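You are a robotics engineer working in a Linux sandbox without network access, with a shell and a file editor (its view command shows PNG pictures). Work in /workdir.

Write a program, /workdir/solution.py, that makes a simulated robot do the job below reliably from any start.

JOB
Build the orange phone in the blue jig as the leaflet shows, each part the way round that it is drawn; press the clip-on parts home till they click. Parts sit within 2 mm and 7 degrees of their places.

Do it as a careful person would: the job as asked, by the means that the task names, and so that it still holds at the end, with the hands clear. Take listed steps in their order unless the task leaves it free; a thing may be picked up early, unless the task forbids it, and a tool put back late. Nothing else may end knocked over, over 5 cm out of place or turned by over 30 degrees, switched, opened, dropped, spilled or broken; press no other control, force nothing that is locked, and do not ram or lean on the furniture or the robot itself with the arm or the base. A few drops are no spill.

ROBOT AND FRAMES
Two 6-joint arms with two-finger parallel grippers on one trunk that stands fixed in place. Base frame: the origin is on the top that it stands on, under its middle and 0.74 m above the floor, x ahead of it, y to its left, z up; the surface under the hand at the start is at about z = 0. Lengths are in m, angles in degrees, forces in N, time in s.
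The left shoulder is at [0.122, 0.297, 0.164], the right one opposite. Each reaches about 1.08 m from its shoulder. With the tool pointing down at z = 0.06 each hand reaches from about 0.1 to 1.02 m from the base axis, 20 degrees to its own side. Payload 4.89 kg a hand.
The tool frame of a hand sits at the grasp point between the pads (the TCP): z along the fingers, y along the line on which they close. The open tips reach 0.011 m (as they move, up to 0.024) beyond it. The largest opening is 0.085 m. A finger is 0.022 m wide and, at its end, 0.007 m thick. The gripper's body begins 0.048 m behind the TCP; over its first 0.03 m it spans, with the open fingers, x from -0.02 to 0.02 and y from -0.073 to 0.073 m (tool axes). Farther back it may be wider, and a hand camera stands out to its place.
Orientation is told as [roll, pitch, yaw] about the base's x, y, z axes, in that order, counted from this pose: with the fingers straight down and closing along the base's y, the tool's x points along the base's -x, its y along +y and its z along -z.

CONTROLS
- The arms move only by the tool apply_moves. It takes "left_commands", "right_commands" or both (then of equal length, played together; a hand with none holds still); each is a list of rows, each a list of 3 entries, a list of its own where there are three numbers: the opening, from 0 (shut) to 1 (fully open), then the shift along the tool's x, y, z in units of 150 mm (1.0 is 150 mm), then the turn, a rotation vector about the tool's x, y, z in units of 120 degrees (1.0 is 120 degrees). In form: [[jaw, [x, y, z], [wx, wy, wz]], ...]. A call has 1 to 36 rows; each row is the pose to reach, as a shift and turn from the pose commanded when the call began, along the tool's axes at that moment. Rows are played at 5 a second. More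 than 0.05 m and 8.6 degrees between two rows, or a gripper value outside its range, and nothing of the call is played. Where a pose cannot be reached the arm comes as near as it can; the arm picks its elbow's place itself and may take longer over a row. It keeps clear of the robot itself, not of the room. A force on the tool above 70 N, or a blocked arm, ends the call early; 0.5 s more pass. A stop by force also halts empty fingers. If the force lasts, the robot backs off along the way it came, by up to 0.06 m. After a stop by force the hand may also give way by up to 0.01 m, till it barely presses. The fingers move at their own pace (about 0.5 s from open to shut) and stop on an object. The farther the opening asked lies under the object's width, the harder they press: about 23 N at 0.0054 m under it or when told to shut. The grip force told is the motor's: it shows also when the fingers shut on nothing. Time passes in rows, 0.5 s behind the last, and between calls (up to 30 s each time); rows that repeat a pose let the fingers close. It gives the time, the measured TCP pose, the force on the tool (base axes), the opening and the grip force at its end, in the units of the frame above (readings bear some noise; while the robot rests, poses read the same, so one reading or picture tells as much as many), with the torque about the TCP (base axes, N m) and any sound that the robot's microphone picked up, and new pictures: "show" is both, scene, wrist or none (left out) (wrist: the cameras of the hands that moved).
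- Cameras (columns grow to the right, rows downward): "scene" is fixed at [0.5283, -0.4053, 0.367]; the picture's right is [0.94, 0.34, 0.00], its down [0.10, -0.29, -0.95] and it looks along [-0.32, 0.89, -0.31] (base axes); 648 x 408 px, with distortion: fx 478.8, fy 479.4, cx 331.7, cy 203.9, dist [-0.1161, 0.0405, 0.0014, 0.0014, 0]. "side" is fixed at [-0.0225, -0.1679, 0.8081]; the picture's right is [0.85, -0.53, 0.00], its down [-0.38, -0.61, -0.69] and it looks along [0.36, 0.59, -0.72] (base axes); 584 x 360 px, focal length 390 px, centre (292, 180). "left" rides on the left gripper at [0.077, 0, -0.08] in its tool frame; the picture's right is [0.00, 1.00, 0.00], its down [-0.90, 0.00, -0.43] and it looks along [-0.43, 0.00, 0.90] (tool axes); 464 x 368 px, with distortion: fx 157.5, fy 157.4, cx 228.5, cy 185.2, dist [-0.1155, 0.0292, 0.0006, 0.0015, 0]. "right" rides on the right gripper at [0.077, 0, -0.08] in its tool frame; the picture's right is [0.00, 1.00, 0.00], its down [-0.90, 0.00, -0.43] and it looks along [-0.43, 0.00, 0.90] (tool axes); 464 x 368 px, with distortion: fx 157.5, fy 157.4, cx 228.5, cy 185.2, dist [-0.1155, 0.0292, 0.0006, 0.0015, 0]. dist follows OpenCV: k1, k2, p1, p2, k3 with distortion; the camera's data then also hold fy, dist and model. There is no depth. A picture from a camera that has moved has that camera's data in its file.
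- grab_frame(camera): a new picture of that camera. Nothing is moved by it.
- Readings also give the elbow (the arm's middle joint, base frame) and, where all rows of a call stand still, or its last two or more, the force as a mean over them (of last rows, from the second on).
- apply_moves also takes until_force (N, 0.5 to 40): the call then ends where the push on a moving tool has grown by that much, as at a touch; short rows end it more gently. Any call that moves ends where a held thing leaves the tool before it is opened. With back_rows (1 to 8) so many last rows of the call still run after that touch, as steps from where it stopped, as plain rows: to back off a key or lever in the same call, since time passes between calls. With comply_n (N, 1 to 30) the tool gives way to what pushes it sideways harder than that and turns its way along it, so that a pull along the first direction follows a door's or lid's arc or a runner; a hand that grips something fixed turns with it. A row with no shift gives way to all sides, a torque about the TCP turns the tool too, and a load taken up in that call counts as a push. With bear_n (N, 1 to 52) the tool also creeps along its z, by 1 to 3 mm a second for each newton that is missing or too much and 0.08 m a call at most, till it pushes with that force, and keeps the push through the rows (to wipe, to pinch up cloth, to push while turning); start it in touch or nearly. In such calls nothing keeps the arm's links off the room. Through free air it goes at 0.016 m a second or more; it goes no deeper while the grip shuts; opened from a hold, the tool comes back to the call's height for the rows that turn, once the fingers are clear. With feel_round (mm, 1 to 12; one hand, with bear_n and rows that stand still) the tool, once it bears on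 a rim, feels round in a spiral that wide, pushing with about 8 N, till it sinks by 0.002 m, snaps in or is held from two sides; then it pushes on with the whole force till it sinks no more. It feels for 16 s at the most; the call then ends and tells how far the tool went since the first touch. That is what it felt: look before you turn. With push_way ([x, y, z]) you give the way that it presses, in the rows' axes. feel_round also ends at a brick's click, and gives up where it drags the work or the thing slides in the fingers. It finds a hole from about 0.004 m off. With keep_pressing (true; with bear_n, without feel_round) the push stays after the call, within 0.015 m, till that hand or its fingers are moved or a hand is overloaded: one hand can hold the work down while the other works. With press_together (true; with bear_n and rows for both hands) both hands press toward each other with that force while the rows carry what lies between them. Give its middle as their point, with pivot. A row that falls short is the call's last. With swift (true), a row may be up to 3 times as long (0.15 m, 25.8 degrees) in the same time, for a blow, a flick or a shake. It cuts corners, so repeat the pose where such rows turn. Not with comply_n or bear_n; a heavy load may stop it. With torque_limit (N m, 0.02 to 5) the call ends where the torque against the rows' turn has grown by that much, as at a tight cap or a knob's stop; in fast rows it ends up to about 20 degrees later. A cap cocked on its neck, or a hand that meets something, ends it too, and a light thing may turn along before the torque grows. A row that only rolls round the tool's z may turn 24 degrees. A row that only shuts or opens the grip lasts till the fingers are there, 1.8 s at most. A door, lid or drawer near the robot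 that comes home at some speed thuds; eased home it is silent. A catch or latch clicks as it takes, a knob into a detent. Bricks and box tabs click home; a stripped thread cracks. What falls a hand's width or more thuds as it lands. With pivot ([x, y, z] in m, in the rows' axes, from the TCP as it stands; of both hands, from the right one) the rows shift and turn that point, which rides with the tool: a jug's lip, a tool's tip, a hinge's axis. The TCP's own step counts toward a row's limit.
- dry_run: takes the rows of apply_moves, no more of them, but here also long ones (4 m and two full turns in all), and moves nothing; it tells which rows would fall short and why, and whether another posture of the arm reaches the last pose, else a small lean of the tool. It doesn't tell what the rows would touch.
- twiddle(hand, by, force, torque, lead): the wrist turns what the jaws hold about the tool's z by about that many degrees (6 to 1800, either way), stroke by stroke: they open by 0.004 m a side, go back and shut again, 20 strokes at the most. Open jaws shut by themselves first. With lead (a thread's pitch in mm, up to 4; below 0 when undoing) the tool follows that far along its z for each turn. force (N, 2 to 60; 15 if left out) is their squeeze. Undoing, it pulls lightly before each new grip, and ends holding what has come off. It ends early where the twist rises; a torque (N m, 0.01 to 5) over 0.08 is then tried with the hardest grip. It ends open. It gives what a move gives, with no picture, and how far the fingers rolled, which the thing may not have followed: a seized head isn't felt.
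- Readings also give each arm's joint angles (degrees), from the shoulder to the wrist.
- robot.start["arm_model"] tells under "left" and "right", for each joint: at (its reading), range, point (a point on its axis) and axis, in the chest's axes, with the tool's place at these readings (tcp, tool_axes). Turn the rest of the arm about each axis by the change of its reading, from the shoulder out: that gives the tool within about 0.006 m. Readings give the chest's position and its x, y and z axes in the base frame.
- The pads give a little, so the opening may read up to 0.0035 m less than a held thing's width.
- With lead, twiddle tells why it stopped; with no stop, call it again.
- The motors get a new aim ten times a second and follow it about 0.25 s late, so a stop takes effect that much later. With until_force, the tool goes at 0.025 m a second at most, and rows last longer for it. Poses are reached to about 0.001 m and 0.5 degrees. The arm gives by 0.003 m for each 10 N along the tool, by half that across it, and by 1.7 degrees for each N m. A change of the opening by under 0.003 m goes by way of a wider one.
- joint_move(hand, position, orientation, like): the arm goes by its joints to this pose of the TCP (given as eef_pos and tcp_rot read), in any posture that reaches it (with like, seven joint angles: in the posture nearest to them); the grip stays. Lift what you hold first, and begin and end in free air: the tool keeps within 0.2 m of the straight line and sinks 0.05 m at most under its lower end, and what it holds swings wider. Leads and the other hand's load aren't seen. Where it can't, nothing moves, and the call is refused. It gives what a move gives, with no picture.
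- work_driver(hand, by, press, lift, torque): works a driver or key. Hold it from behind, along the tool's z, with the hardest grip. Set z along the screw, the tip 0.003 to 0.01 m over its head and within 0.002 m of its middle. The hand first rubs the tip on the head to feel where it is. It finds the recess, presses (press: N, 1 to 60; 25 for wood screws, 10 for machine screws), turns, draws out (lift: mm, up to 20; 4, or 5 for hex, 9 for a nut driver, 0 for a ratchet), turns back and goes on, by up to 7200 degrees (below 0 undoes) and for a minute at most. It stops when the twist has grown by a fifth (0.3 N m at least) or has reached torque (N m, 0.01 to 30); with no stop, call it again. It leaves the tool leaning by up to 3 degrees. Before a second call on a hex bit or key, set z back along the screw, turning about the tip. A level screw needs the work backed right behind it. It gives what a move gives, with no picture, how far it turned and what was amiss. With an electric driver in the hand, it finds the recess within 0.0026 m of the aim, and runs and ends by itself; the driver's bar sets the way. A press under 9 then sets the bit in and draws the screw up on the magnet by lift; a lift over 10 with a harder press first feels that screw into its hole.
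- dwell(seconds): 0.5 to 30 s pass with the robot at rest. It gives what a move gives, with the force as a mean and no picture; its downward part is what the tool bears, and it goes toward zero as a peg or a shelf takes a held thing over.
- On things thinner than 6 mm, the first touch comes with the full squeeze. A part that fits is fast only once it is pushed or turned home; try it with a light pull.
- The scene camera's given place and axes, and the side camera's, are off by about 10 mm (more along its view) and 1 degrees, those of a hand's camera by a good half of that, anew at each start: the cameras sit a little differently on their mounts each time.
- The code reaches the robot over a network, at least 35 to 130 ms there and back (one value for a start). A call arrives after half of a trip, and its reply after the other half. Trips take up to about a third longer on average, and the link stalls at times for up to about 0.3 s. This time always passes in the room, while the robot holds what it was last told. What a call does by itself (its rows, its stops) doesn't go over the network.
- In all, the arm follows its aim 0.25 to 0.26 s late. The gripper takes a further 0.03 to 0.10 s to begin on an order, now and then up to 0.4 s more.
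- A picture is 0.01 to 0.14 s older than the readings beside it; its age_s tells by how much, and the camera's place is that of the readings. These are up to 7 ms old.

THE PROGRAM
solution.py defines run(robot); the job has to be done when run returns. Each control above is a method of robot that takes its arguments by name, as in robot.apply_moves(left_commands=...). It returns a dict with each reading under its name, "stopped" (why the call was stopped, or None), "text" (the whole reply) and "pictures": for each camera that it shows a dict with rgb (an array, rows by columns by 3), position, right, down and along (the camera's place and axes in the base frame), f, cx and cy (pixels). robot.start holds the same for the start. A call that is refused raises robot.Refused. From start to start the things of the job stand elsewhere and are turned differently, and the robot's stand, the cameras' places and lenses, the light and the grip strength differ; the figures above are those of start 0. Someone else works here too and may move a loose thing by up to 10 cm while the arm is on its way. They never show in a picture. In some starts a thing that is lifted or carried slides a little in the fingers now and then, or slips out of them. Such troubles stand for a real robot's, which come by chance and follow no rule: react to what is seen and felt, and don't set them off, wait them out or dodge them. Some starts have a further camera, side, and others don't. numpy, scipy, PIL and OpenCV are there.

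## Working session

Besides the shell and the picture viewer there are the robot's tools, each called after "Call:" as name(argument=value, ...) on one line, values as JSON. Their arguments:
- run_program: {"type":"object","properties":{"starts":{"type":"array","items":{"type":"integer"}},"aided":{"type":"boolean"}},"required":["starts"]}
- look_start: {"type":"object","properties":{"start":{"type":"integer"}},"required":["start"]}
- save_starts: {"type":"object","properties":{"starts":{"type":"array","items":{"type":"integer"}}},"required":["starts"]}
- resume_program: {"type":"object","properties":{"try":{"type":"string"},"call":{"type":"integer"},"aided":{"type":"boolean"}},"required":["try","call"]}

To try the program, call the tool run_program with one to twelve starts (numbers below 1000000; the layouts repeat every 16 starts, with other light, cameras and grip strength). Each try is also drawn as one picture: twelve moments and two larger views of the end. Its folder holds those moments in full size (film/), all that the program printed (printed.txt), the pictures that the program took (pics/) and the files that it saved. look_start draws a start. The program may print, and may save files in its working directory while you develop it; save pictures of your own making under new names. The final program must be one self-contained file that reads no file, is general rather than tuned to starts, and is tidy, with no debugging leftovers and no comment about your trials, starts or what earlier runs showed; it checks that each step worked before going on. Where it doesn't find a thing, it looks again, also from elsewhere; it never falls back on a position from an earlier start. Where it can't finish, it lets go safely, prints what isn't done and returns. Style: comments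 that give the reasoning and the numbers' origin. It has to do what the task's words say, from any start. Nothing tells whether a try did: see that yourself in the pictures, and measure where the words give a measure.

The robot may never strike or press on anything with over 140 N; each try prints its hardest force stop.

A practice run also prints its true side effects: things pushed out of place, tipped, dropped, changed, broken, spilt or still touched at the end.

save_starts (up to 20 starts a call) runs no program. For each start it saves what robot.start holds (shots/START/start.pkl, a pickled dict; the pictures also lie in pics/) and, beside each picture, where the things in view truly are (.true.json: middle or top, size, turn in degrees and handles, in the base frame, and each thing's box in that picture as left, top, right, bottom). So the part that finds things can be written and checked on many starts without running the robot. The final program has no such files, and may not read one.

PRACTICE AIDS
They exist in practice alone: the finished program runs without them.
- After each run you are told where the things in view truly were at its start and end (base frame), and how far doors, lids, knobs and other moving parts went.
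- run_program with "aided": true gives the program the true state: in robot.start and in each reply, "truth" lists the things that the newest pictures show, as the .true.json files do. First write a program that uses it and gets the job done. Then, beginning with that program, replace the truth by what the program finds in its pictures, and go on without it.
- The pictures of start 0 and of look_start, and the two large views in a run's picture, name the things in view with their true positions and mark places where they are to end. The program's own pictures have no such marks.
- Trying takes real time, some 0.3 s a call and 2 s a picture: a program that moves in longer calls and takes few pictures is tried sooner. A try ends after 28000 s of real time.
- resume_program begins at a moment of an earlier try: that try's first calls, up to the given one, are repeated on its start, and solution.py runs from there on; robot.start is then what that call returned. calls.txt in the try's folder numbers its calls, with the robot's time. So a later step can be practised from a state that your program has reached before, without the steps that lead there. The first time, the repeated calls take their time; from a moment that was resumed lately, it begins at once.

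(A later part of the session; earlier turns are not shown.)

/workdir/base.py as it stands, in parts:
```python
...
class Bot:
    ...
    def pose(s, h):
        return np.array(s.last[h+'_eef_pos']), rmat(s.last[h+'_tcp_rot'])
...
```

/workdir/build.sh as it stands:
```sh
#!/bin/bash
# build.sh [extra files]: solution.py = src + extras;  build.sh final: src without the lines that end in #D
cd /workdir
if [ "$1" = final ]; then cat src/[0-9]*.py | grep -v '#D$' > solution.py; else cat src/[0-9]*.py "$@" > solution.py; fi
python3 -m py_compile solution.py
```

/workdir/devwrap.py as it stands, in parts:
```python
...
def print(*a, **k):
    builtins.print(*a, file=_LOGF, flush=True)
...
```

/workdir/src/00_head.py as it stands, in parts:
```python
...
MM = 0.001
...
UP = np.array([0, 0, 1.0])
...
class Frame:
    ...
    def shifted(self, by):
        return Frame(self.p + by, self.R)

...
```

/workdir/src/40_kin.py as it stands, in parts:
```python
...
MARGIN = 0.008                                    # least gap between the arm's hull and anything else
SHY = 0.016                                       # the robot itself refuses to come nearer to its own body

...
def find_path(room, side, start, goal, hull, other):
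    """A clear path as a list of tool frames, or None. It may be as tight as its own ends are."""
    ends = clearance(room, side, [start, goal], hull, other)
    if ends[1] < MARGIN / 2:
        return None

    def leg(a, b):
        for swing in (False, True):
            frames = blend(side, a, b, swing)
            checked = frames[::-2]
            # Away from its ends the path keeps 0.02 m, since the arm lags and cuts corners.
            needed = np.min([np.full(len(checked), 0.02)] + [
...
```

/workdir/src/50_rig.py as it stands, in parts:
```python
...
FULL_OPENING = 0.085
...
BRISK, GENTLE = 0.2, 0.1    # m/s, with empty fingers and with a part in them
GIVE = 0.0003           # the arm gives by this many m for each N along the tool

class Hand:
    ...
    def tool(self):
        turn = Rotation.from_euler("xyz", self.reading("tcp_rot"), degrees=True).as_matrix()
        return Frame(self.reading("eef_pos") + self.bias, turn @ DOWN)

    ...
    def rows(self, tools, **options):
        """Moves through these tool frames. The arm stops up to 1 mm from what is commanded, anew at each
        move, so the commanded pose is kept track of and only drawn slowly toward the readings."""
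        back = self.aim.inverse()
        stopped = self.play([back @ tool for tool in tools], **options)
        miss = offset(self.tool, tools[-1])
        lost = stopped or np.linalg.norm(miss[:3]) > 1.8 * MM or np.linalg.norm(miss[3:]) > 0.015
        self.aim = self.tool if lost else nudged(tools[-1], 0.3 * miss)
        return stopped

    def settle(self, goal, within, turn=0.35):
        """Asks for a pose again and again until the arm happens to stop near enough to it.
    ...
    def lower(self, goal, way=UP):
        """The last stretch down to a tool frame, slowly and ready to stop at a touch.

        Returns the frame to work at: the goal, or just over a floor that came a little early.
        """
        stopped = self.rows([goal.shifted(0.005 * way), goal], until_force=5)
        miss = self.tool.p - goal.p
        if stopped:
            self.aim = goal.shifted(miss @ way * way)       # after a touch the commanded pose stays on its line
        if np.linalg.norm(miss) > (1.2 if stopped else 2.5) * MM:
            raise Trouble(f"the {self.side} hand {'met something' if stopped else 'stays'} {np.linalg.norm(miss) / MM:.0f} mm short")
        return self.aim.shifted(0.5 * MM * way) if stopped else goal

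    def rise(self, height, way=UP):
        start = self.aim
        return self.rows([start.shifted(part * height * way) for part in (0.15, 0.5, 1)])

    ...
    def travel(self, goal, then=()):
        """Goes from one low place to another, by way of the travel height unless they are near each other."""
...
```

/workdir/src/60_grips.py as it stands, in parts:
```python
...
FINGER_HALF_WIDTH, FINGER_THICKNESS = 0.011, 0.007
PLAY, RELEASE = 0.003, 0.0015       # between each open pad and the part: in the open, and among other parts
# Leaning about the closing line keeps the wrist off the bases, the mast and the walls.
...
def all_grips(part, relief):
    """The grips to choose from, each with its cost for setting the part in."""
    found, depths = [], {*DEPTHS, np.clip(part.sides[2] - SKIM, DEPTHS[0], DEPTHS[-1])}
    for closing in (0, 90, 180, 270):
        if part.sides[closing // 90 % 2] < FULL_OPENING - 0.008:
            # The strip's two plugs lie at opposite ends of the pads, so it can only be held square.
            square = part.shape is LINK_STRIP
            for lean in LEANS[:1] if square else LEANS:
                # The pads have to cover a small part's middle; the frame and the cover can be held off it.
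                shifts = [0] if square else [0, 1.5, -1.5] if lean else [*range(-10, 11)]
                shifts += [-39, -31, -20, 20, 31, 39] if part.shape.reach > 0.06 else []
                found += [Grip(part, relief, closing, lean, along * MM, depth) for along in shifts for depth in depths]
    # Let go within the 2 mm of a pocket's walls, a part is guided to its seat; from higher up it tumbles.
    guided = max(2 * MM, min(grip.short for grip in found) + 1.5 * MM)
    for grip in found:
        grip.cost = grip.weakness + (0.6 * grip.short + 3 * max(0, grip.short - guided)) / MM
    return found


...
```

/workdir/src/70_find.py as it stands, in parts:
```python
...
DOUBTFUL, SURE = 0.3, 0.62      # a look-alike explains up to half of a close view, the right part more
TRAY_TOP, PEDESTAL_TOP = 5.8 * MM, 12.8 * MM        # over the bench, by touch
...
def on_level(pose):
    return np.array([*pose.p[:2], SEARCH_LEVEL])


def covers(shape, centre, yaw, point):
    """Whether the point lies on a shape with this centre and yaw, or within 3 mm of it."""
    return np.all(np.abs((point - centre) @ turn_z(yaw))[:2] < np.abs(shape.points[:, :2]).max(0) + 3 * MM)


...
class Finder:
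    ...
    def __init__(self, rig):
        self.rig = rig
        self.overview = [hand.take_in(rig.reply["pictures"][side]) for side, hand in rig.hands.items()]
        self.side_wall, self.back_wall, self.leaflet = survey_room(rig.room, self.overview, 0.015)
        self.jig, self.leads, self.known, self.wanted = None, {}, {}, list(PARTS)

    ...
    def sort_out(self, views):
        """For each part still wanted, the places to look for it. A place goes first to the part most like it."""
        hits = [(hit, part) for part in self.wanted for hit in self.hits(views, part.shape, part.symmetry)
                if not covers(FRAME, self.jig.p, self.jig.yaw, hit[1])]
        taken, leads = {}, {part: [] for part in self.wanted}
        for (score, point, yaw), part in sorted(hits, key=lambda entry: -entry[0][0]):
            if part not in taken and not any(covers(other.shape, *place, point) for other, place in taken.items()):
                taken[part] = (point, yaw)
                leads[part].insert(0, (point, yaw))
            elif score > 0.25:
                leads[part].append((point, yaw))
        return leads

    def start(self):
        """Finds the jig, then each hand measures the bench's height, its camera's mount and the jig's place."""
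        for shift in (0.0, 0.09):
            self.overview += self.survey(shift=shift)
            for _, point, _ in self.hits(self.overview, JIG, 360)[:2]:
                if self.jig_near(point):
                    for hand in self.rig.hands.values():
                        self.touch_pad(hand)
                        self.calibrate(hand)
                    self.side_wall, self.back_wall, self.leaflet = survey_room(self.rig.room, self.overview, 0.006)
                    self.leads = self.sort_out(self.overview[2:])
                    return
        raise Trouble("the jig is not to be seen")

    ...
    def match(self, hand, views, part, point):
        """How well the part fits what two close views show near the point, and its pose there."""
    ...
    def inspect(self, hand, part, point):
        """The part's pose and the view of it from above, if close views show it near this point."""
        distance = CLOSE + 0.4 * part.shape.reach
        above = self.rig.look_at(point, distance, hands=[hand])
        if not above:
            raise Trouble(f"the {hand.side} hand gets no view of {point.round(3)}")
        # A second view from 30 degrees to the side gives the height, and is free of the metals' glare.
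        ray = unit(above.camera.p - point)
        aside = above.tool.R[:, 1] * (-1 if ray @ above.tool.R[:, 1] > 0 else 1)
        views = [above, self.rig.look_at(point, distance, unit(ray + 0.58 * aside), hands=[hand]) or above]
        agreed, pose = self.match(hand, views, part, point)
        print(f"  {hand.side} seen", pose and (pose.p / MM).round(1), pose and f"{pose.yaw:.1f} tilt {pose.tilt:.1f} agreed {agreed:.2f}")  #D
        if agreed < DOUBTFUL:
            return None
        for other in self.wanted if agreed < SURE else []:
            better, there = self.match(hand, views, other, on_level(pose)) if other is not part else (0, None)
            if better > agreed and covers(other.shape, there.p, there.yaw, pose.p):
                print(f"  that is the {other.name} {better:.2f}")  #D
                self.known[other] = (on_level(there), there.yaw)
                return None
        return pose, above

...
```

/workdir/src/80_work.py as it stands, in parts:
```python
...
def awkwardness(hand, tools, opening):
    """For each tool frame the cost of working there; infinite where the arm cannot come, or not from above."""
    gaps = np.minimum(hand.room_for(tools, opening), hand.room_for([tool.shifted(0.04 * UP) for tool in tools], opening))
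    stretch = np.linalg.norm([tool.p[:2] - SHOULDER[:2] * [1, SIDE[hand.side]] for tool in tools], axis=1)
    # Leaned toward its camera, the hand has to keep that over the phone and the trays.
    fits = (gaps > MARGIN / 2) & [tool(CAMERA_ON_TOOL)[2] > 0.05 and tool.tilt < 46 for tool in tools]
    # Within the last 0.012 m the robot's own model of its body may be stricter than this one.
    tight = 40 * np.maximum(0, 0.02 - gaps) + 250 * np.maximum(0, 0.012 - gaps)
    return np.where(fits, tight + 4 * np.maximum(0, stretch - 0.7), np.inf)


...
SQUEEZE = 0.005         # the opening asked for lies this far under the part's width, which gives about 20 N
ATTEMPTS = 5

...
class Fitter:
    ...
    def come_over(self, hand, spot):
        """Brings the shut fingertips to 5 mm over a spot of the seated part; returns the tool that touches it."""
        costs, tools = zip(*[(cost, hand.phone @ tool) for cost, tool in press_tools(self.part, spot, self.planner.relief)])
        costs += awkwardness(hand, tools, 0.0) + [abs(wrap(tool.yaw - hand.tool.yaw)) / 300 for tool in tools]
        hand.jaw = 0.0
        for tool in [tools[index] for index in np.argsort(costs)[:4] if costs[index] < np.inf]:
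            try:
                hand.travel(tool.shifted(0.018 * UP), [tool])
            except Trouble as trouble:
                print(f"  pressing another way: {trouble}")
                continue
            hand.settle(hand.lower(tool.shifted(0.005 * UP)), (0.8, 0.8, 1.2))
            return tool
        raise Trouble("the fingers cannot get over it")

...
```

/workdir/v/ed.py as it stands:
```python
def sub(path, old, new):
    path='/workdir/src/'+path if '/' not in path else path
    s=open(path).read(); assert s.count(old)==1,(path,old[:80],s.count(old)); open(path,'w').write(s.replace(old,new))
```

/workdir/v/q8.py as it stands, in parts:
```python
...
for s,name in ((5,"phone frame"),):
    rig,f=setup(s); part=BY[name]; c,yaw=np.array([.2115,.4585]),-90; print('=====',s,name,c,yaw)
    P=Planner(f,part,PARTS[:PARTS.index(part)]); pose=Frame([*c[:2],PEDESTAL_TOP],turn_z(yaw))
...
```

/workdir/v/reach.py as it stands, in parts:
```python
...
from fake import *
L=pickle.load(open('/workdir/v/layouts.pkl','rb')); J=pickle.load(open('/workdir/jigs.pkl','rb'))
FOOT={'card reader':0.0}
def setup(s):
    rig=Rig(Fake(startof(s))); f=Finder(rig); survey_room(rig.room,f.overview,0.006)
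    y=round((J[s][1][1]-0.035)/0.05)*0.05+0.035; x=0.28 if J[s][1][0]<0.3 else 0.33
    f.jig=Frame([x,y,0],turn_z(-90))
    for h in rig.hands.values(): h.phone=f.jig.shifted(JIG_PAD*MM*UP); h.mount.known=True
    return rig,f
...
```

```bash
cd /workdir
python3 - <<'EOF'
import sys; sys.path.insert(0,'/workdir/v')
from ed import *
R='50_rig.py'
sub(R,"GIVE = 0.0003 ","SCATTER = 0.0045        # the arm stops about 0.001 m from its aim, and hardly ever this far\nGIVE = 0.0003 ")
sub(R,'''Moves through these tool frames. The arm stops up to 1 mm from what is commanded, anew at each
        move, so''','''Moves through these tool frames. The arm stops a little off what is commanded, anew at each
        move, so''')
sub(R,"np.linalg.norm(miss[:3]) > 1.8 * MM or np.linalg.norm(miss[3:]) > 0.015","np.linalg.norm(miss[:3]) > SCATTER or np.linalg.norm(miss[3:]) > 0.02")
sub(R,'''        if np.linalg.norm(miss) > (1.2 if stopped else 2.5) * MM:
''','''        if np.linalg.norm(miss) > SCATTER or stopped and miss @ way > 1.2 * MM:
''')
sub('60_grips.py',"PLAY, RELEASE = 0.003, 0.0015 ","PLAY, RELEASE = 0.004, 0.0015 ")
sub('60_grips.py',"[-39, -31, -20, 20, 31, 39]","[-50, -39, -31, -20, 20, 31, 39, 50]")
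sub('60_grips.py',"< FULL_OPENING - 0.008:","< FULL_OPENING - 2 * PLAY:")
sub('40_kin.py',"if ends[1] < MARGIN / 2:","if ends[1] < 0:")
W='80_work.py'
sub(W,"(gaps > MARGIN / 2) &","(gaps > 0) &")
sub(W,"ATTEMPTS = 5","ATTEMPTS = 7")
sub(W,'''                hand.travel(tool.shifted(0.018 * UP), [tool])
            except Trouble as trouble:
                print(f"  pressing another way: {trouble}")
                continue
            hand.settle(hand.lower(tool.shifted(0.005 * UP)), (0.8, 0.8, 1.2))
            return tool
''','''                hand.travel(tool.shifted(0.018 * UP), [tool])
                hand.settle(hand.lower(tool.shifted(0.005 * UP)), (0.8, 0.8, 1.2))
                return tool
            except Trouble as trouble:
                print(f"  pressing another way: {trouble}")
                hand.rise(0.015)
''')
F='70_find.py'
sub(F,"self.overview, 0.015)","self.overview, 0.018)")
sub(F,"self.overview, 0.006)","self.overview, 0.01)")
sub(F,"A place goes first to the part most like it.","A place goes first to the part most like it;\n        large parts have a head start, since a mark on one can look like a small part.")
sub(F,"key=lambda entry: -entry[0][0]):","key=lambda entry: -entry[0][0] - 6 * entry[1].shape.reach):")
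sub(F,'''        for other in self.wanted if agreed < SURE else []:
            better, there = self.match(hand, views, other, on_level(pose)) if other is not part else (0, None)
            if better > agreed and covers(other.shape, there.p, there.yaw, pose.p):
                print(f"  that is the {other.name} {better:.2f}")  #D
                self.known[other] = (on_level(there), there.yaw)
                return None
''','''        # It may be a look-alike or, unless it stands on a pedestal, a mark on a larger part.
        stands = abs(pose.p[2] - hand.bench - PEDESTAL_TOP + part.shape.sag) < 0.2 * MM
        for other in self.wanted:
            larger = other.long and not part.long and not stands
            if other is not part and (larger or agreed < SURE):
                better, there = self.match(hand, views, other, on_level(pose))
                if better > min(agreed, 0.5 if larger else 1) and covers(other.shape, there.p, there.yaw, pose.p):
                    print(f"  that is the {other.name} {better:.2f}")  #D
                    self.known[other] = (on_level(there), there.yaw)
                    return None
''')
EOF
sed -i 's/f.overview,0.006/f.overview,0.01/' v/reach.py; ./build.sh; (python3 v/reach.py 4 5 13 15 3 12 0 1 > v/r1.txt 2>&1 &  python3 v/reach.py 2 6 7 8 9 10 11 14 > v/r2.txt 2>&1; wait); cat v/r1.txt v/r2.txt | grep -v "port board\|^--"; ./build.sh devwrap.py
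```

```text
 4 phone frame        [0.217 0.455] right c270 l-12 d6.0 short 0.0 extra 6.0  
 4 large bracket      [0.062 0.267] right c90 l-12 d6.0 short 0.0 extra 1.3  
 5 phone frame        [0.213 0.458] right c270 l-12 d6.0 short 0.0 extra 6.7   TROUBLE no clear way for the right arm to [0.213 0.493 0.047]
13 phone frame        [0.225 0.588] left  c270 l12 d6.0 short 0.0 extra 1.1  
13 loudspeaker        [ 0.12  -0.064] right c270 l-12 d3.6 short 0.8 extra 1.3  
13 main board         [0.204 0.462] left  c180 l32 d2.4 short 5.8 extra 7.2 FERRY 
13 main camera        [ 0.108 -0.003] right c0 l42 d3.6 short 2.0 extra 4.3  
13 square shield      [0.169 0.008] right c270 l0 d3.3 short 1.2 extra 1.7  
15 loudspeaker        [ 0.208 -0.394] right c180 l32 d3.6 short 1.0 extra 2.1  
15 main camera        [ 0.183 -0.338] left  c0 l-22 d3.6 short 2.3 extra 1.8  
 3 loudspeaker        [ 0.242 -0.366] left  c90 l0 d3.6 short 0.6 extra 0.7   TROUBLE no clear way for the left arm to [ 0.295 -0.422  0.068]
 0 main camera        [0.18  0.276] left  c0 l-12 d3.6 short 2.2 extra 1.2  
 0 card reader        [0.614 0.176] right c180 l-22 d3.2 short 1.6 extra 4.4  
 2 headphone jack     [ 0.121 -0.313] left  c90 l-32 d3.6 short 1.0 extra 2.3  
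 6 phone frame        [0.216 0.386] right c90 l0 d6.0 short 0.0 extra 2.5  
 7 headphone jack     [0.161 0.022] left  c0 l-12 d3.6 short 1.1 extra 1.4  
 7 main board         [0.215 0.549] left  c90 l-32 d3.6 short 1.2 extra 2.0  
 7 card reader        [0.144 0.292] right c180 l-32 d3.2 short 1.6 extra 3.6  
 8 loudspeaker        [ 0.237 -0.312] left  c90 l0 d3.6 short 0.6 extra 0.4   TROUBLE no clear way for the left arm to [ 0.237 -0.389  0.068]
11 headphone jack     [ 0.188 -0.374] right c0 l-32 d3.6 short 1.0 extra 2.3  
14 main board         [0.137 0.588] left  c90 l-22 d3.6 short 1.1 extra 1.6  
14 card reader        [0.251 0.531] left  c180 l12 d3.2 short 1.4 extra 1.0  
```

```bash
cd /workdir && python3 - <<'EOF'
import sys; sys.path.insert(0,'/workdir/v')
from ed import *
sub('80_work.py',"(gaps > 0) &","(gaps > 2 * MM) &")
EOF
./build.sh; sed -i 's/\[.2115,.4585\]/[.2114,.4568]/' v/q8.py; python3 v/q8.py | grep "(90\|==" | cut -c1-200;  python3 v/reach.py 4 5 | grep frame
```

```text
===== 5 phone frame [0.2114 0.4568] -90
right (90, 12, 3) cost -2.4 short 0.0 [-0. -1.] mast 8 other -0 | seat  | cam 0.123 parks 45
right (90, 12, 4) cost 2.7 short 2.5 [4. 5.] mast 5 other 4 | seat  | cam 0.126 parks 44
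right (90, 12, 5) cost 11.4 short 4.8 [2. 3.] slack 12 mast 2 other 11 | seat  | cam 0.126 parks 45
right (90, 22, 4) cost -0.8 short 0.8 [-3. -3.] other -3 | seat  | cam 0.135 parks 37
right (90, 22, 5) cost 9.2 short 4.1 [3. 3.] other 3 | seat  | cam 0.136 parks 37
right (90, 42, -5) cost 17.8 short 6.2 [-0. -4.] other -0 | seat  | cam 0.144 parks 49
 4 phone frame        [0.217 0.455] right c270 l-12 d6.0 short 0.0 extra 6.0  
 5 phone frame        [0.213 0.458] right c270 l-12 d2.4 short 2.5 extra 10.5  
```

```bash
cd /workdir && python3 - <<'EOF'
import sys; sys.path.insert(0,'/workdir/v')
from ed import *
sub('40_kin.py',"SHY = 0.016 ","SHY = 0.014 ")
sub('80_work.py',"250 * np.maximum(0, 0.012 - gaps)","250 * np.maximum(0, 0.014 - gaps) + 2 * (gaps < 0.005)")
sub('80_work.py',"Within the last 0.012 m","Within the last 0.014 m")
EOF
./build.sh; python3 v/reach.py 4 5 6 13 | grep -v "port\|^--"; ./build.sh devwrap.py
```

```text
 4 phone frame        [0.217 0.455] right c270 l-12 d6.0 short 0.0 extra 5.9  
 4 main board         [0.215 0.328] right c270 l0 d3.6 short 0.8 extra 0.5   TROUBLE no clear way for the right arm to [0.248 0.398 0.068]
 4 large bracket      [0.062 0.267] right c90 l-12 d6.0 short 0.0 extra 1.3  
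 5 phone frame        [0.213 0.458] right c270 l-12 d6.0 short 0.0 extra 8.7  
 6 phone frame        [0.216 0.386] right c90 l0 d6.0 short 0.0 extra 2.5  
13 phone frame        [0.225 0.588] left  c270 l12 d6.0 short 0.0 extra 1.1  
13 loudspeaker        [ 0.12  -0.064] right c270 l-12 d3.6 short 0.8 extra 1.3  
13 main board         [0.204 0.462] left  c180 l32 d2.4 short 5.8 extra 7.2 FERRY 
13 main camera        [ 0.108 -0.003] right c0 l42 d3.6 short 2.0 extra 4.8  
13 square shield      [0.169 0.008] right c90 l-12 d3.3 short 1.4 extra 1.7  
```

Call:
run_program(starts=[53,52,48,49,50,51,55,57,58,62,60,63], aided=true)

```text
start 53: the program ran to its end; ended at 1361 s after 894 calls; force stops 0; side effects: none; picture: runs/031_start53/film.png
truly, at the start (base frame, m): phone frame middle [0.213, 0.458, 0.017], turned -90.0 degrees; earpiece middle [0.183, -0.193, 0.016], turned -93.0 degrees; selfie camera middle [0.307, -0.198, 0.016], turned -93.0 degrees; headphone jack middle [0.121, -0.191, 0.016], turned -93.0 degrees; loudspeaker middle [0.124, -0.129, 0.016], turned -88.0 degrees; vibration motor middle [0.247, -0.133, 0.015], turned -91.0 degrees; green main board middle [0.213, 0.331, 0.015], turned -89.0 degrees; blue port board middle [0.308, 0.286, 0.015], turned -94.0 degrees; teal battery middle [0.308, 0.496, 0.016], turned -86.0 degrees; fingerprint reader middle [0.245, -0.195, 0.015], turned -95.0 degrees; main camera middle [0.126, -0.067, 0.016], turned -94.0 degrees; wide camera middle [0.312, -0.074, 0.016], turned -91.0 degrees; square shield middle [0.188, -0.069, 0.015], turned -95.0 degrees; copper shield middle [0.309, -0.136, 0.015], turned -96.0 degrees; card reader middle [0.131, 0.114, 0.002], turned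 42.0 degrees; orange link strip middle [0.403, 0.311, 0.013], turned -87.0 degrees
truly, at the end (base frame, m): phone frame middle [0.28, 0.135, 0.02], turned -90.0 degrees; loudspeaker middle [0.297, 0.081, 0.022], turned -90.0 degrees; green main board middle [0.28, 0.164, 0.023], turned -90.0 degrees; blue port board middle [0.277, 0.081, 0.023], turned -91.0 degrees; teal battery middle [0.28, 0.118, 0.022], turned -90.0 degrees; fingerprint reader middle [0.28, 0.155, 0.031], turned -96.0 degrees; square shield middle [0.287, 0.156, 0.024], turned -89.0 degrees; orange link strip middle [0.27, 0.118, 0.025], turned -89.0 degrees; large bracket middle [0.28, 0.164, 0.025], turned -90.0 degrees; small bracket middle [0.28, 0.081, 0.024], turned -90.0 degrees; orange back cover middle [0.28, 0.135, 0.026], turned -90.0 degrees; camera bezel middle [0.289, 0.175, 0.034], turned -90.0 degrees; leaflet middle [0.569, 0.135, 0.133], turned -90.0 degrees; wide parts board middle [0.308, 0.396, 0.007], turned -90.0 degrees; narrow parts board middle [0.217, -0.132, 0.007], turned -92.0 degrees
  square shield: it does not show where it was seen
  copper shield: the fingers stand 0.6 mm apart instead of 9.8
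The phone is built.

start 52: the program ran to its end; ended at 1339 s after 871 calls; force stops 0; side effects: none; picture: runs/031_start52/film.png
truly, at the start (base frame, m): phone frame middle [0.218, 0.454, 0.017], turned -91.0 degrees; earpiece middle [0.176, -0.201, 0.016], turned -93.0 degrees; selfie camera middle [0.3, -0.205, 0.016], turned -93.0 degrees; headphone jack middle [0.114, -0.198, 0.016], turned -93.0 degrees; loudspeaker middle [0.117, -0.136, 0.016], turned -88.0 degrees; vibration motor middle [0.241, -0.141, 0.015], turned -91.0 degrees; green main board middle [0.215, 0.327, 0.015], turned -90.0 degrees; blue port board middle [0.309, 0.28, 0.015], turned -95.0 degrees; teal battery middle [0.313, 0.49, 0.016], turned -87.0 degrees; fingerprint reader middle [0.238, -0.203, 0.015], turned -95.0 degrees; main camera middle [0.119, -0.074, 0.016], turned -94.0 degrees; wide camera middle [0.305, -0.082, 0.016], turned -91.0 degrees; square shield middle [0.181, -0.077, 0.015], turned -95.0 degrees; copper shield middle [0.303, -0.143, 0.015], turned -96.0 degrees; orange link strip middle [0.404, 0.303, 0.013], turned -89.0 degrees; large bracket middle [0.062, 0.267, 0.005], turned 118.0 degrees
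truly, at the end (base frame, m): phone frame middle [0.28, 0.135, 0.02], turned -90.0 degrees; earpiece middle [0.281, 0.193, 0.022], turned -91.0 degrees; selfie camera middle [0.297, 0.193, 0.022], turned -90.0 degrees; headphone jack middle [0.264, 0.192, 0.022], turned -90.0 degrees; loudspeaker middle [0.297, 0.081, 0.022], turned -90.0 degrees; vibration motor middle [0.261, 0.081, 0.022], turned -93.0 degrees; green main board middle [0.281, 0.164, 0.023], turned -90.0 degrees; teal battery middle [0.28, 0.118, 0.022], turned -90.0 degrees; fingerprint reader middle [0.281, 0.155, 0.031], turned -94.0 degrees; main camera middle [0.297, 0.175, 0.025], turned -90.0 degrees; wide camera middle [0.281, 0.175, 0.025], turned -90.0 degrees; square shield middle [0.287, 0.156, 0.024], turned -90.0 degrees; copper shield middle [0.265, 0.172, 0.024], turned -90.0 degrees; orange link strip middle [0.27, 0.118, 0.025], turned -89.0 degrees; large bracket middle [0.28, 0.164, 0.025], turned -89.0 degrees; small bracket middle [0.28, 0.081, 0.024], turned -90.0 degrees
  square shield: it does not show where it was seen
The phone is built.

start 48: the program ran to its end; ended at 1040 s after 628 calls; force stops 0; side effects: none; picture: runs/031_start48/film.png
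truly, at the start (base frame, m): phone frame middle [0.224, 0.846, 0.017], turned -97.0 degrees; earpiece middle [0.159, 0.139, 0.016], turned -126.0 degrees; selfie camera middle [0.26, 0.067, 0.016], turned -126.0 degrees; headphone jack middle [0.108, 0.175, 0.016], turned -126.0 degrees; loudspeaker middle [0.144, 0.225, 0.016], turned -121.0 degrees; vibration motor middle [0.245, 0.154, 0.015], turned -124.0 degrees; green main board middle [0.207, 0.72, 0.015], turned -96.0 degrees; blue port board middle [0.295, 0.663, 0.015], turned -102.0 degrees; teal battery middle [0.323, 0.871, 0.016], turned -94.0 degrees; fingerprint reader middle [0.21, 0.103, 0.015], turned -128.0 degrees; main camera middle [0.18, 0.276, 0.016], turned -127.0 degrees; wide camera middle [0.332, 0.169, 0.016], turned -124.0 degrees; square shield middle [0.231, 0.24, 0.015], turned -128.0 degrees; copper shield middle [0.296, 0.118, 0.015], turned -129.0 degrees; card reader middle [0.614, 0.176, 0.002], turned 17.0 degrees; orange link strip middle [0.392, 0.675, 0.013], turned -95.0 degrees
truly, at the end (base frame, m): phone frame middle [0.33, 0.435, 0.02], turned -90.0 degrees; earpiece middle [0.33, 0.494, 0.022], turned -90.0 degrees; selfie camera middle [0.347, 0.494, 0.022], turned -90.0 degrees; headphone jack middle [0.313, 0.493, 0.022], turned -90.0 degrees; loudspeaker middle [0.347, 0.381, 0.022], turned -90.0 degrees; vibration motor middle [0.311, 0.381, 0.022], turned -123.0 degrees; green main board middle [0.393, 0.43, 0.008], turned -99.0 degrees; blue port board middle [0.327, 0.381, 0.023], turned -89.0 degrees; teal battery middle [0.323, 0.871, 0.016], turned -94.0 degrees; fingerprint reader middle [0.21, 0.103, 0.015], turned -128.0 degrees; main camera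 middle [0.411, 0.438, 0.007], turned -99.0 degrees; wide camera middle [0.395, 0.44, 0.011], turned -98.0 degrees; square shield middle [0.398, 0.421, 0.009], turned -99.0 degrees; copper shield middle [0.314, 0.472, 0.022], turned -90.0 degrees; card reader middle [0.383, 0.423, 0.012], turned -100.0 degrees; orange link strip middle [0.392, 0.675, 0.013], turned -95.0 degrees
  copper shield: its top feels -3.0 mm off its height
  copper shield: the fingers stand 3.6 mm apart instead of 9.8
  copper shield: no hand can take it from where it lies
  copper shield: no hand can take it from where it lies
  copper shield: no hand can take it from where it lies
  copper shield: no hand can take it from where it lies
  copper shield: no hand can take it from where it lies
Not done: copper shield, battery, link strip, large bracket, small bracket, fingerprint reader, back cover, camera cover

start 49: the program ran to its end; ended at 1260 s after 850 calls; force stops 0; side effects: none; picture: runs/031_start49/film.png
truly, at the start (base frame, m): phone frame middle [0.267, 0.404, 0.017], turned -88.0 degrees; earpiece middle [0.315, -0.236, 0.016], turned -73.0 degrees; selfie camera middle [0.433, -0.197, 0.016], turned -73.0 degrees; headphone jack middle [0.256, -0.255, 0.016], turned -73.0 degrees; loudspeaker middle [0.237, -0.196, 0.016], turned -68.0 degrees; vibration motor middle [0.355, -0.158, 0.015], turned -71.0 degrees; green main board middle [0.269, 0.277, 0.015], turned -87.0 degrees; blue port board middle [0.365, 0.234, 0.015], turned -93.0 degrees; teal battery middle [0.361, 0.444, 0.016], turned -85.0 degrees; fingerprint reader middle [0.374, -0.217, 0.015], turned -74.0 degrees; main camera middle [0.218, -0.138, 0.016], turned -73.0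 degrees; wide camera middle [0.394, -0.079, 0.016], turned -70.0 degrees; square shield middle [0.276, -0.118, 0.015], turned -75.0 degrees; copper shield middle [0.414, -0.138, 0.015], turned -75.0 degrees; card reader middle [0.248, 0.17, 0.002], turned 82.0 degrees; orange link strip middle [0.46, 0.261, 0.013], turned -86.0 degrees
truly, at the end (base frame, m): phone frame middle [0.33, 0.085, 0.02], turned -90.0 degrees; loudspeaker middle [0.347, 0.03, 0.022], turned -90.0 degrees; green main board middle [0.331, 0.114, 0.023], turned -90.0 degrees; blue port board middle [0.327, 0.031, 0.023], turned -90.0 degrees; teal battery middle [0.33, 0.067, 0.022], turned -90.0 degrees; fingerprint reader middle [0.33, 0.105, 0.031], turned -76.0 degrees; main camera middle [0.347, 0.125, 0.025], turned -90.0 degrees; square shield middle [0.337, 0.106, 0.024], turned -90.0 degrees; orange link strip middle [0.32, 0.068, 0.025], turned -90.0 degrees; large bracket middle [0.33, 0.114, 0.025], turned -90.0 degrees; small bracket middle [0.33, 0.031, 0.024], turned 90.0 degrees; orange back cover middle [0.33, 0.085, 0.026], turned -90.0 degrees; camera bezel middle [0.339, 0.125, 0.034], turned -89.0 degrees; leaflet middle [0.619, 0.085, 0.133], turned -90.0 degrees; wide parts board middle [0.363, 0.344, 0.007], turned -89.0 degrees; narrow parts board middle [0.325, -0.167, 0.007], turned -72.0 degrees
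  large bracket: it does not show where it was seen
The phone is built.

start 50: the program ran to its end; ended at 1029 s after 574 calls; force stops 0; side effects: none; picture: runs/031_start50/film.png
truly, at the start (base frame, m): phone frame middle [0.168, 0.226, 0.017], turned -82.0 degrees; earpiece middle [0.183, -0.318, 0.016], turned -96.0 degrees; selfie camera middle [0.306, -0.327, 0.016], turned -95.0 degrees; headphone jack middle [0.121, -0.313, 0.016], turned -95.0 degrees; loudspeaker middle [0.126, -0.251, 0.016], turned -90.0 degrees; vibration motor middle [0.249, -0.261, 0.015], turned -93.0 degrees; green main board middle [0.185, 0.1, 0.015], turned -81.0 degrees; blue port board middle [0.286, 0.069, 0.015], turned -86.0 degrees; teal battery middle [0.256, 0.277, 0.016], turned -78.0 degrees; fingerprint reader middle [0.245, -0.322, 0.015], turned -97.0 degrees; main camera middle [0.13, -0.189, 0.016], turned -96.0 degrees; wide camera middle [0.316, -0.203, 0.016], turned -93.0 degrees; square shield middle [0.192, -0.194, 0.015], turned -97.0 degrees; copper shield middle [0.311, -0.265, 0.015], turned -98.0 degrees; card reader middle [0.437, -0.356, 0.002], turned -113.0 degrees; orange link strip middle [0.376, 0.107, 0.013], turned -79.0 degrees
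truly, at the end (base frame, m): phone frame middle [0.33, -0.065, 0.02], turned -90.0 degrees; earpiece middle [0.33, -0.006, 0.022], turned -90.0 degrees; selfie camera middle [0.347, -0.006, 0.022], turned -90.0 degrees; headphone jack middle [0.313, -0.007, 0.022], turned -90.0 degrees; loudspeaker middle [0.347, -0.119, 0.022], turned -180.0 degrees; vibration motor middle [0.31, -0.119, 0.022], turned -96.0 degrees; green main board middle [0.33, -0.035, 0.023], turned -90.0 degrees; blue port board middle [0.327, -0.119, 0.023], turned -90.0 degrees; teal battery middle [0.256, 0.277, 0.016], turned -78.0 degrees; fingerprint reader middle [0.245, -0.322, 0.015], turned -97.0 degrees; main camera middle [0.346, -0.025, 0.025], turned -90.0 degrees; wide camera middle [0.33, -0.025, 0.025], turned -90.0 degrees; square shield middle [0.192, -0.194, 0.015], turned -97.0 degrees; copper shield middle [0.311, -0.265, 0.015], turned -98.0 degrees; card reader middle [0.437, -0.356, 0.002], turned -113.0 degrees; orange link strip middle [0.376, 0.107, 0.013], turned -79.0 degrees
  loudspeaker: it lies 0.4 mm and 7 degrees off its place
  the square shield is not to be found
Not done: square shield, card reader, copper shield, battery, link strip, large bracket, small bracket, fingerprint reader, back cover, camera cover

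start 51: the program ran to its end; ended at 1235 s after 699 calls; force stops 0; side effects: none; picture: runs/031_start51/film.png
truly, at the start (base frame, m): phone frame middle [0.247, 0.308, 0.017], turned -101.0 degrees; earpiece middle [0.322, -0.4, 0.016], turned -69.0 degrees; selfie camera middle [0.437, -0.354, 0.016], turned -69.0 degrees; headphone jack middle [0.265, -0.423, 0.016], turned -69.0 degrees; loudspeaker middle [0.242, -0.366, 0.016], turned -64.0 degrees; vibration motor middle [0.357, -0.319, 0.015], turned -67.0 degrees; green main board middle [0.223, 0.183, 0.015], turned -99.0 degrees; blue port board middle [0.308, 0.121, 0.015], turned -105.0 degrees; teal battery middle [0.348, 0.327, 0.016], turned -97.0 degrees; fingerprint reader middle [0.38, -0.377, 0.015], turned -70.0 degrees; main camera middle [0.219, -0.308, 0.016], turned -69.0 degrees; wide camera middle [0.391, -0.239, 0.016], turned -67.0 degrees; square shield middle [0.276, -0.285, 0.015], turned -71.0 degrees; copper shield middle [0.414, -0.296, 0.015], turned -72.0 degrees; card reader middle [0.234, -0.43, 0.008], turned 129.0 degrees; orange link strip middle [0.406, 0.128, 0.013], turned -98.0 degrees
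truly, at the end (base frame, m): phone frame middle [0.33, -0.065, 0.02], turned -90.0 degrees; earpiece middle [0.331, -0.006, 0.022], turned -90.0 degrees; selfie camera middle [0.348, -0.006, 0.022], turned -90.0 degrees; headphone jack middle [0.313, -0.008, 0.022], turned -91.0 degrees; loudspeaker middle [0.347, -0.119, 0.022], turned -90.0 degrees; vibration motor middle [0.311, -0.119, 0.022], turned -68.0 degrees; green main board middle [0.33, -0.036, 0.023], turned -90.0 degrees; blue port board middle [0.328, -0.119, 0.023], turned -89.0 degrees; teal battery middle [0.33, -0.082, 0.022], turned -90.0 degrees; fingerprint reader middle [0.38, -0.377, 0.015], turned -70.0 degrees; main camera middle [0.347, -0.025, 0.025], turned -89.0 degrees; wide camera middle [0.33, -0.025, 0.025], turned -91.0 degrees; square shield middle [0.337, -0.044, 0.024], turned -90.0 degrees; copper shield middle [0.314, -0.028, 0.024], turned -90.0 degrees; card reader middle [0.321, -0.044, 0.024], turned 90.0 degrees; orange link strip middle [0.348, 0.036, 0.008], turned -164.0 degrees
  headphone jack: the fingers stand 0.2 mm apart instead of 8.6
  earpiece: the fingers stand 0.0 mm apart instead of 8.6
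  battery: the left arm was stopped on its way: stopped in row 17 (left hand): the held thing left the tool; the commanded pose is now the measured on
  link strip: the left arm was stopped on its way: stopped in row 9 (left hand): the held thing left the tool; the commanded pose is now the measured 
  link strip: no hand can take it from where it lies
  link strip: no hand can take it from where it lies
  link strip: no hand can take it from where it lies
  link strip: no hand can take it from where it lies
Not done: link strip, large bracket, small bracket, fingerprint reader, back cover, camera cover

start 55: the program ran to its end; ended at 1371 s after 892 calls; force stops 0; side effects: none; picture: runs/031_start55/film.png
truly, at the start (base frame, m): phone frame middle [0.179, 0.671, 0.017], turned -73.0 degrees; earpiece middle [0.221, 0.038, 0.016], turned -76.0 degrees; selfie camera middle [0.341, 0.07, 0.016], turned -76.0 degrees; headphone jack middle [0.161, 0.022, 0.016], turned -76.0 degrees; loudspeaker middle [0.145, 0.082, 0.016], turned -71.0 degrees; vibration motor middle [0.265, 0.114, 0.015], turned -74.0 degrees; green main board middle [0.215, 0.549, 0.015], turned -72.0 degrees; blue port board middle [0.319, 0.533, 0.015], turned -78.0 degrees; teal battery middle [0.26, 0.734, 0.016], turned -70.0 degrees; fingerprint reader middle [0.281, 0.054, 0.015], turned -77.0 degrees; main camera middle [0.129, 0.142, 0.016], turned -76.0 degrees; wide camera middle [0.309, 0.19, 0.016], turned -74.0 degrees; square shield middle [0.189, 0.158, 0.015], turned -78.0 degrees; copper shield middle [0.325, 0.13, 0.015], turned -79.0 degrees; card reader middle [0.144, 0.292, 0.002], turned -38.0 degrees; orange link strip middle [0.403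, 0.583, 0.013], turned -71.0 degrees
truly, at the end (base frame, m): phone frame middle [0.33, 0.335, 0.02], turned -90.0 degrees; loudspeaker middle [0.347, 0.281, 0.022], turned -90.0 degrees; teal battery middle [0.33, 0.318, 0.022], turned -90.0 degrees; fingerprint reader middle [0.33, 0.356, 0.031], turned -77.0 degrees; main camera middle [0.347, 0.375, 0.025], turned -91.0 degrees; square shield middle [0.337, 0.357, 0.024], turned -90.0 degrees; orange link strip middle [0.32, 0.318, 0.025], turned -89.0 degrees; large bracket middle [0.33, 0.365, 0.025], turned -90.0 degrees; small bracket middle [0.33, 0.282, 0.024], turned -89.0 degrees; orange back cover middle [0.33, 0.335, 0.026], turned -90.0 degrees; camera bezel middle [0.339, 0.375, 0.034], turned -90.0 degrees; leaflet middle [0.59, 0.414, 0.133], turned -93.0 degrees; wide parts board middle [0.288, 0.638, 0.007], turned -74.0 degrees; narrow parts board middle [0.235, 0.106, 0.007], turned -75.0 degrees; green silicone pad middle [0.36, -0.37, 0.016], turned -91.0 degrees; open pink phone middle [0.452, -0.37, 0.017], turned -86.0 degrees
The phone is built.

start 57: the program ran to its end; ended at 1410 s after 901 calls; force stops 0; side effects: none; picture: runs/031_start57/film.png
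truly, at the start (base frame, m): phone frame middle [0.18, 0.311, 0.017], turned -87.0 degrees; earpiece middle [0.335, -0.345, 0.016], turned -91.0 degrees; selfie camera middle [0.459, -0.344, 0.016], turned -91.0 degrees; headphone jack middle [0.273, -0.345, 0.016], turned -90.0 degrees; loudspeaker middle [0.273, -0.283, 0.016], turned -86.0 degrees; vibration motor middle [0.397, -0.282, 0.015], turned -88.0 degrees; green main board middle [0.185, 0.184, 0.015], turned -86.0 degrees; blue port board middle [0.282, 0.143, 0.015], turned -92.0 degrees; teal battery middle [0.273, 0.353, 0.016], turned -84.0 degrees; fingerprint reader middle [0.397, -0.344, 0.015], turned -92.0 degrees; main camera middle [0.272, -0.221, 0.016], turned -91.0 degrees; wide camera middle [0.458, -0.22, 0.016], turned -88.0 degrees; square shield middle [0.334, -0.221, 0.015], turned -92.0 degrees; copper shield middle [0.459, -0.282, 0.015], turned -93.0 degrees; card reader middle [0.147, -0.117, 0.002], turned 81.0 degrees; orange link strip middle [0.376, 0.172, 0.013], turned -85.0 degrees
truly, at the end (base frame, m): phone frame middle [0.33, -0.065, 0.02], turned -90.0 degrees; earpiece middle [0.33, -0.007, 0.022], turned -90.0 degrees; selfie camera middle [0.347, -0.006, 0.022], turned -90.0 degrees; headphone jack middle [0.313, -0.007, 0.022], turned -89.0 degrees; loudspeaker middle [0.347, -0.119, 0.022], turned -90.0 degrees; green main board middle [0.331, -0.035, 0.023], turned -90.0 degrees; blue port board middle [0.328, -0.119, 0.023], turned -91.0 degrees; teal battery middle [0.33, -0.082, 0.022], turned -90.0 degrees; fingerprint reader middle [0.33, -0.044, 0.031], turned -92.0 degrees; main camera middle [0.347, -0.025, 0.025], turned -90.0 degrees; wide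 camera middle [0.331, -0.025, 0.025], turned -90.0 degrees; square shield middle [0.337, -0.043, 0.024], turned -90.0 degrees; orange link strip middle [0.32, -0.082, 0.025], turned -88.0 degrees; large bracket middle [0.33, -0.035, 0.025], turned -90.0 degrees; small bracket middle [0.33, -0.118, 0.024], turned 90.0 degrees; orange back cover middle [0.33, -0.065, 0.026], turned -90.0 degrees
The phone is built.

start 58: the program ran to its end; ended at 1338 s after 897 calls; force stops 0; side effects: none; picture: runs/031_start58/film.png
truly, at the start (base frame, m): phone frame middle [0.269, 0.382, 0.017], turned -90.0 degrees; earpiece middle [0.184, -0.259, 0.016], turned -104.0 degrees; selfie camera middle [0.305, -0.286, 0.016], turned -104.0 degrees; headphone jack middle [0.123, -0.245, 0.016], turned -103.0 degrees; loudspeaker middle [0.137, -0.185, 0.016], turned -99.0 degrees; vibration motor middle [0.258, -0.212, 0.015], turned -101.0 degrees; green main board middle [0.268, 0.255, 0.015], turned -89.0 degrees; blue port board middle [0.363, 0.209, 0.015], turned -94.0 degrees; teal battery middle [0.364, 0.419, 0.016], turned -86.0 degrees; fingerprint reader middle [0.244, -0.272, 0.015], turned -105.0 degrees; main camera middle [0.15, -0.124, 0.016], turned -104.0 degrees; wide camera middle [0.332, -0.165, 0.016], turned -101.0 degrees; square shield middle [0.211, -0.138, 0.015], turned -105.0 degrees; copper shield middle [0.318, -0.225, 0.015], turned -106.0 degrees; card reader middle [0.327, 0.184, 0.008], turned -91.0 degrees; orange link strip middle [0.458, 0.234, 0.013], turned -88.0 degrees
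truly, at the end (base frame, m): phone frame middle [0.33, 0.035, 0.02], turned -90.0 degrees; loudspeaker middle [0.347, -0.019, 0.022], turned -90.0 degrees; green main board middle [0.331, 0.064, 0.023], turned -90.0 degrees; blue port board middle [0.328, -0.019, 0.023], turned -90.0 degrees; teal battery middle [0.331, 0.018, 0.022], turned -90.0 degrees; fingerprint reader middle [0.331, 0.055, 0.031], turned -105.0 degrees; main camera middle [0.347, 0.075, 0.025], turned -89.0 degrees; square shield middle [0.337, 0.056, 0.024], turned -90.0 degrees; orange link strip middle [0.32, 0.018, 0.025], turned -89.0 degrees; large bracket middle [0.33, 0.064, 0.025], turned -90.0 degrees; orange back cover middle [0.33, 0.035, 0.026], turned -90.0 degrees; camera bezel middle [0.339, 0.075, 0.034], turned -90.0 degrees; leaflet middle [0.611, 0.016, 0.133], turned -90.0 degrees; wide parts board middle [0.363, 0.319, 0.007], turned -90.0 degrees; narrow parts board middle [0.227, -0.205, 0.007], turned -102.0 degrees
  square shield: it does not show where it was seen
  large bracket: the fingers stand 35.2 mm apart instead of 38.7
The phone is built.

start 62: the program ran to its end; ended at 752 s after 462 calls; force stops 0; side effects: none; picture: runs/031_start62/film.png
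truly, at the start (base frame, m): phone frame middle [0.129, 0.715, 0.017], turned -86.0 degrees; earpiece middle [0.251, 0.013, 0.016], turned -68.0 degrees; selfie camera middle [0.364, 0.062, 0.016], turned -68.0 degrees; headphone jack middle [0.194, -0.012, 0.016], turned -68.0 degrees; loudspeaker middle [0.169, 0.045, 0.016], turned -63.0 degrees; vibration motor middle [0.283, 0.094, 0.015], turned -66.0 degrees; green main board middle [0.137, 0.588, 0.015], turned -85.0 degrees; blue port board middle [0.235, 0.55, 0.015], turned -90.0 degrees; teal battery middle [0.221, 0.759, 0.016], turned -82.0 degrees; fingerprint reader middle [0.307, 0.037, 0.015], turned -69.0 degrees; main camera middle [0.145, 0.102, 0.016], turned -68.0 degrees; wide camera middle [0.315, 0.176, 0.016], turned -65.0 degrees; square shield middle [0.202, 0.127, 0.015], turned -70.0 degrees; copper shield middle [0.34, 0.119, 0.015], turned -70.0 degrees; orange link strip middle [0.328, 0.581, 0.013], turned -83.0 degrees; large bracket middle [0.226, 0.357, 0.005], turned -11.0 degrees
truly, at the end (base frame, m): phone frame middle [0.33, 0.335, 0.02], turned -90.0 degrees; earpiece middle [0.33, 0.394, 0.022], turned -90.0 degrees; selfie camera middle [0.347, 0.394, 0.022], turned -91.0 degrees; headphone jack middle [0.314, 0.392, 0.022], turned -90.0 degrees; loudspeaker middle [0.347, 0.281, 0.022], turned -90.0 degrees; vibration motor middle [0.311, 0.281, 0.022], turned -65.0 degrees; green main board middle [0.331, 0.364, 0.023], turned -90.0 degrees; blue port board middle [0.327, 0.281, 0.023], turned -90.0 degrees; teal battery middle [0.221, 0.759, 0.016], turned -82.0 degrees; fingerprint reader middle [0.307, 0.037, 0.015], turned -69.0 degrees; main camera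 middle [0.342, 0.388, 0.03], turned 152.0 degrees; wide camera middle [0.331, 0.375, 0.025], turned -90.0 degrees; square shield middle [0.202, 0.127, 0.015], turned -70.0 degrees; copper shield middle [0.34, 0.119, 0.015], turned -70.0 degrees; orange link strip middle [0.328, 0.581, 0.013], turned -83.0 degrees; large bracket middle [0.226, 0.357, 0.005], turned -11.0 degrees
  main camera: the left arm was stopped on its way: stopped in row 18 (left hand): the held thing left the tool; the commanded pose is now the measure
  main camera: no hand can take it from where it lies
  main camera: no hand can take it from where it lies
  main camera: no hand can take it from where it lies
  main camera: no hand can take it from where it lies
  main camera: no hand can take it from where it lies
  main camera: no hand can take it from where it lies
Not done: main camera, square shield, card reader, copper shield, battery, link strip, large bracket, small bracket, fingerprint reader, back cover, camera cover

start 60: the program ran to its end; ended at 1420 s after 895 calls; force stops 0; side effects: none; picture: runs/031_start60/film.png
truly, at the start (base frame, m): phone frame middle [0.216, 0.32, 0.017], turned -91.0 degrees; earpiece middle [0.326, -0.388, 0.016], turned -89.0 degrees; selfie camera middle [0.449, -0.382, 0.016], turned -88.0 degrees; headphone jack middle [0.264, -0.391, 0.016], turned -88.0 degrees; loudspeaker middle [0.261, -0.329, 0.016], turned -84.0 degrees; vibration motor middle [0.385, -0.323, 0.015], turned -86.0 degrees; green main board middle [0.214, 0.193, 0.015], turned -90.0 degrees; blue port board middle [0.308, 0.147, 0.015], turned -95.0 degrees; teal battery middle [0.312, 0.357, 0.016], turned -87.0 degrees; fingerprint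 reader middle [0.388, -0.385, 0.015], turned -90.0 degrees; main camera middle [0.258, -0.267, 0.016], turned -89.0 degrees; wide camera middle [0.444, -0.258, 0.016], turned -86.0 degrees; square shield middle [0.32, -0.264, 0.015], turned -90.0 degrees; copper shield middle [0.447, -0.32, 0.015], turned -91.0 degrees; card reader middle [0.133, -0.2, 0.002], turned 67.0 degrees; orange link strip middle [0.404, 0.17, 0.013], turned -88.0 degrees
truly, at the end (base frame, m): phone frame middle [0.33, -0.065, 0.02], turned -90.0 degrees; loudspeaker middle [0.347, -0.119, 0.022], turned -90.0 degrees; green main board middle [0.33, -0.035, 0.023], turned -90.0 degrees; blue port board middle [0.327, -0.119, 0.023], turned -91.0 degrees; teal battery middle [0.33, -0.082, 0.022], turned -90.0 degrees; fingerprint reader middle [0.33, -0.044, 0.031], turned -94.0 degrees; main camera middle [0.347, -0.025, 0.025], turned -90.0 degrees; wide camera middle [0.33, -0.025, 0.025], turned -89.0 degrees; square shield middle [0.337, -0.043, 0.024], turned -90.0 degrees; orange link strip middle [0.32, -0.082, 0.025], turned -88.0 degrees; large bracket middle [0.33, -0.035, 0.025], turned -90.0 degrees; small bracket middle [0.33, -0.118, 0.024], turned 90.0 degrees; orange back cover middle [0.33, -0.065, 0.026], turned -90.0 degrees; camera bezel middle [0.339, -0.025, 0.034], turned -90.0 degrees; leaflet middle [0.599, -0.079, 0.133], turned -91.0 degrees; wide parts board middle [0.31, 0.257, 0.007], turned -91.0 degrees
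  large bracket: the fingers stand 52.0 mm apart instead of 56.7
  fingerprint reader: the fingers stand 6.5 mm apart instead of 11.7
The phone is built.

start 63: the program ran to its end; ended at 1072 s after 702 calls; force stops 0; side effects: none; picture: runs/031_start63/film.png
truly, at the start (base frame, m): phone frame middle [0.239, 0.246, 0.017], turned -84.0 degrees; earpiece middle [0.291, -0.425, 0.016], turned -67.0 degrees; selfie camera middle [0.403, -0.373, 0.016], turned -66.0 degrees; headphone jack middle [0.234, -0.451, 0.016], turned -66.0 degrees; loudspeaker middle [0.208, -0.394, 0.016], turned -61.0 degrees; vibration motor middle [0.321, -0.343, 0.015], turned -64.0 degrees; green main board middle [0.251, 0.119, 0.015], turned -83.0 degrees; blue port board middle [0.35, 0.084, 0.015], turned -88.0 degrees; teal battery middle [0.33, 0.293, 0.016], turned -81.0 degrees; fingerprint reader middle [0.347, -0.399, 0.015], turned -68.0 degrees; main camera middle [0.183, -0.338, 0.016], turned -67.0 degrees; wide camera middle [0.352, -0.261, 0.016], turned -64.0 degrees; square shield middle [0.239, -0.312, 0.015], turned -68.0 degrees; copper shield middle [0.378, -0.317, 0.015], turned -69.0 degrees; orange link strip middle [0.442, 0.118, 0.013], turned -82.0 degrees; large bracket middle [0.264, -0.1, 0.01], turned 165.0 degrees
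truly, at the end (base frame, m): phone frame middle [0.33, -0.065, 0.02], turned -90.0 degrees; earpiece middle [0.33, -0.007, 0.022], turned -90.0 degrees; selfie camera middle [0.347, -0.003, 0.024], turned -90.0 degrees; headphone jack middle [0.313, -0.008, 0.022], turned -91.0 degrees; loudspeaker middle [0.347, -0.119, 0.022], turned -90.0 degrees; vibration motor middle [0.311, -0.119, 0.022], turned -64.0 degrees; green main board middle [0.331, -0.035, 0.023], turned -90.0 degrees; blue port board middle [0.327, -0.119, 0.023], turned -91.0 degrees; teal battery middle [0.331, -0.082, 0.022], turned -90.0 degrees; fingerprint reader middle [0.347, -0.399, 0.015], turned -68.0 degrees; main camera middle [0.347, -0.025, 0.025], turned -89.0 degrees; wide camera middle [0.331, -0.025, 0.025], turned -90.0 degrees; square shield middle [0.337, -0.043, 0.024], turned -90.0 degrees; copper shield middle [0.315, -0.028, 0.024], turned -89.0 degrees; card reader middle [0.321, -0.044, 0.024], turned 89.0 degrees; orange link strip middle [0.404, 0.047, 0.001], turned 172.0 degrees
  link strip: the left arm was stopped on its way: stopped in row 8 (left hand): the held thing left the tool; the commanded pose is now the measured 
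  link strip: no hand can take it from where it lies
  link strip: no hand can take it from where it lies
  link strip: no hand can take it from where it lies
  link strip: no hand can take it from where it lies
  link strip: no hand can take it from where it lies
  link strip: no hand can take it from where it lies
Not done: link strip, large bracket, small bracket, fingerprint reader, back cover, camera cover
```

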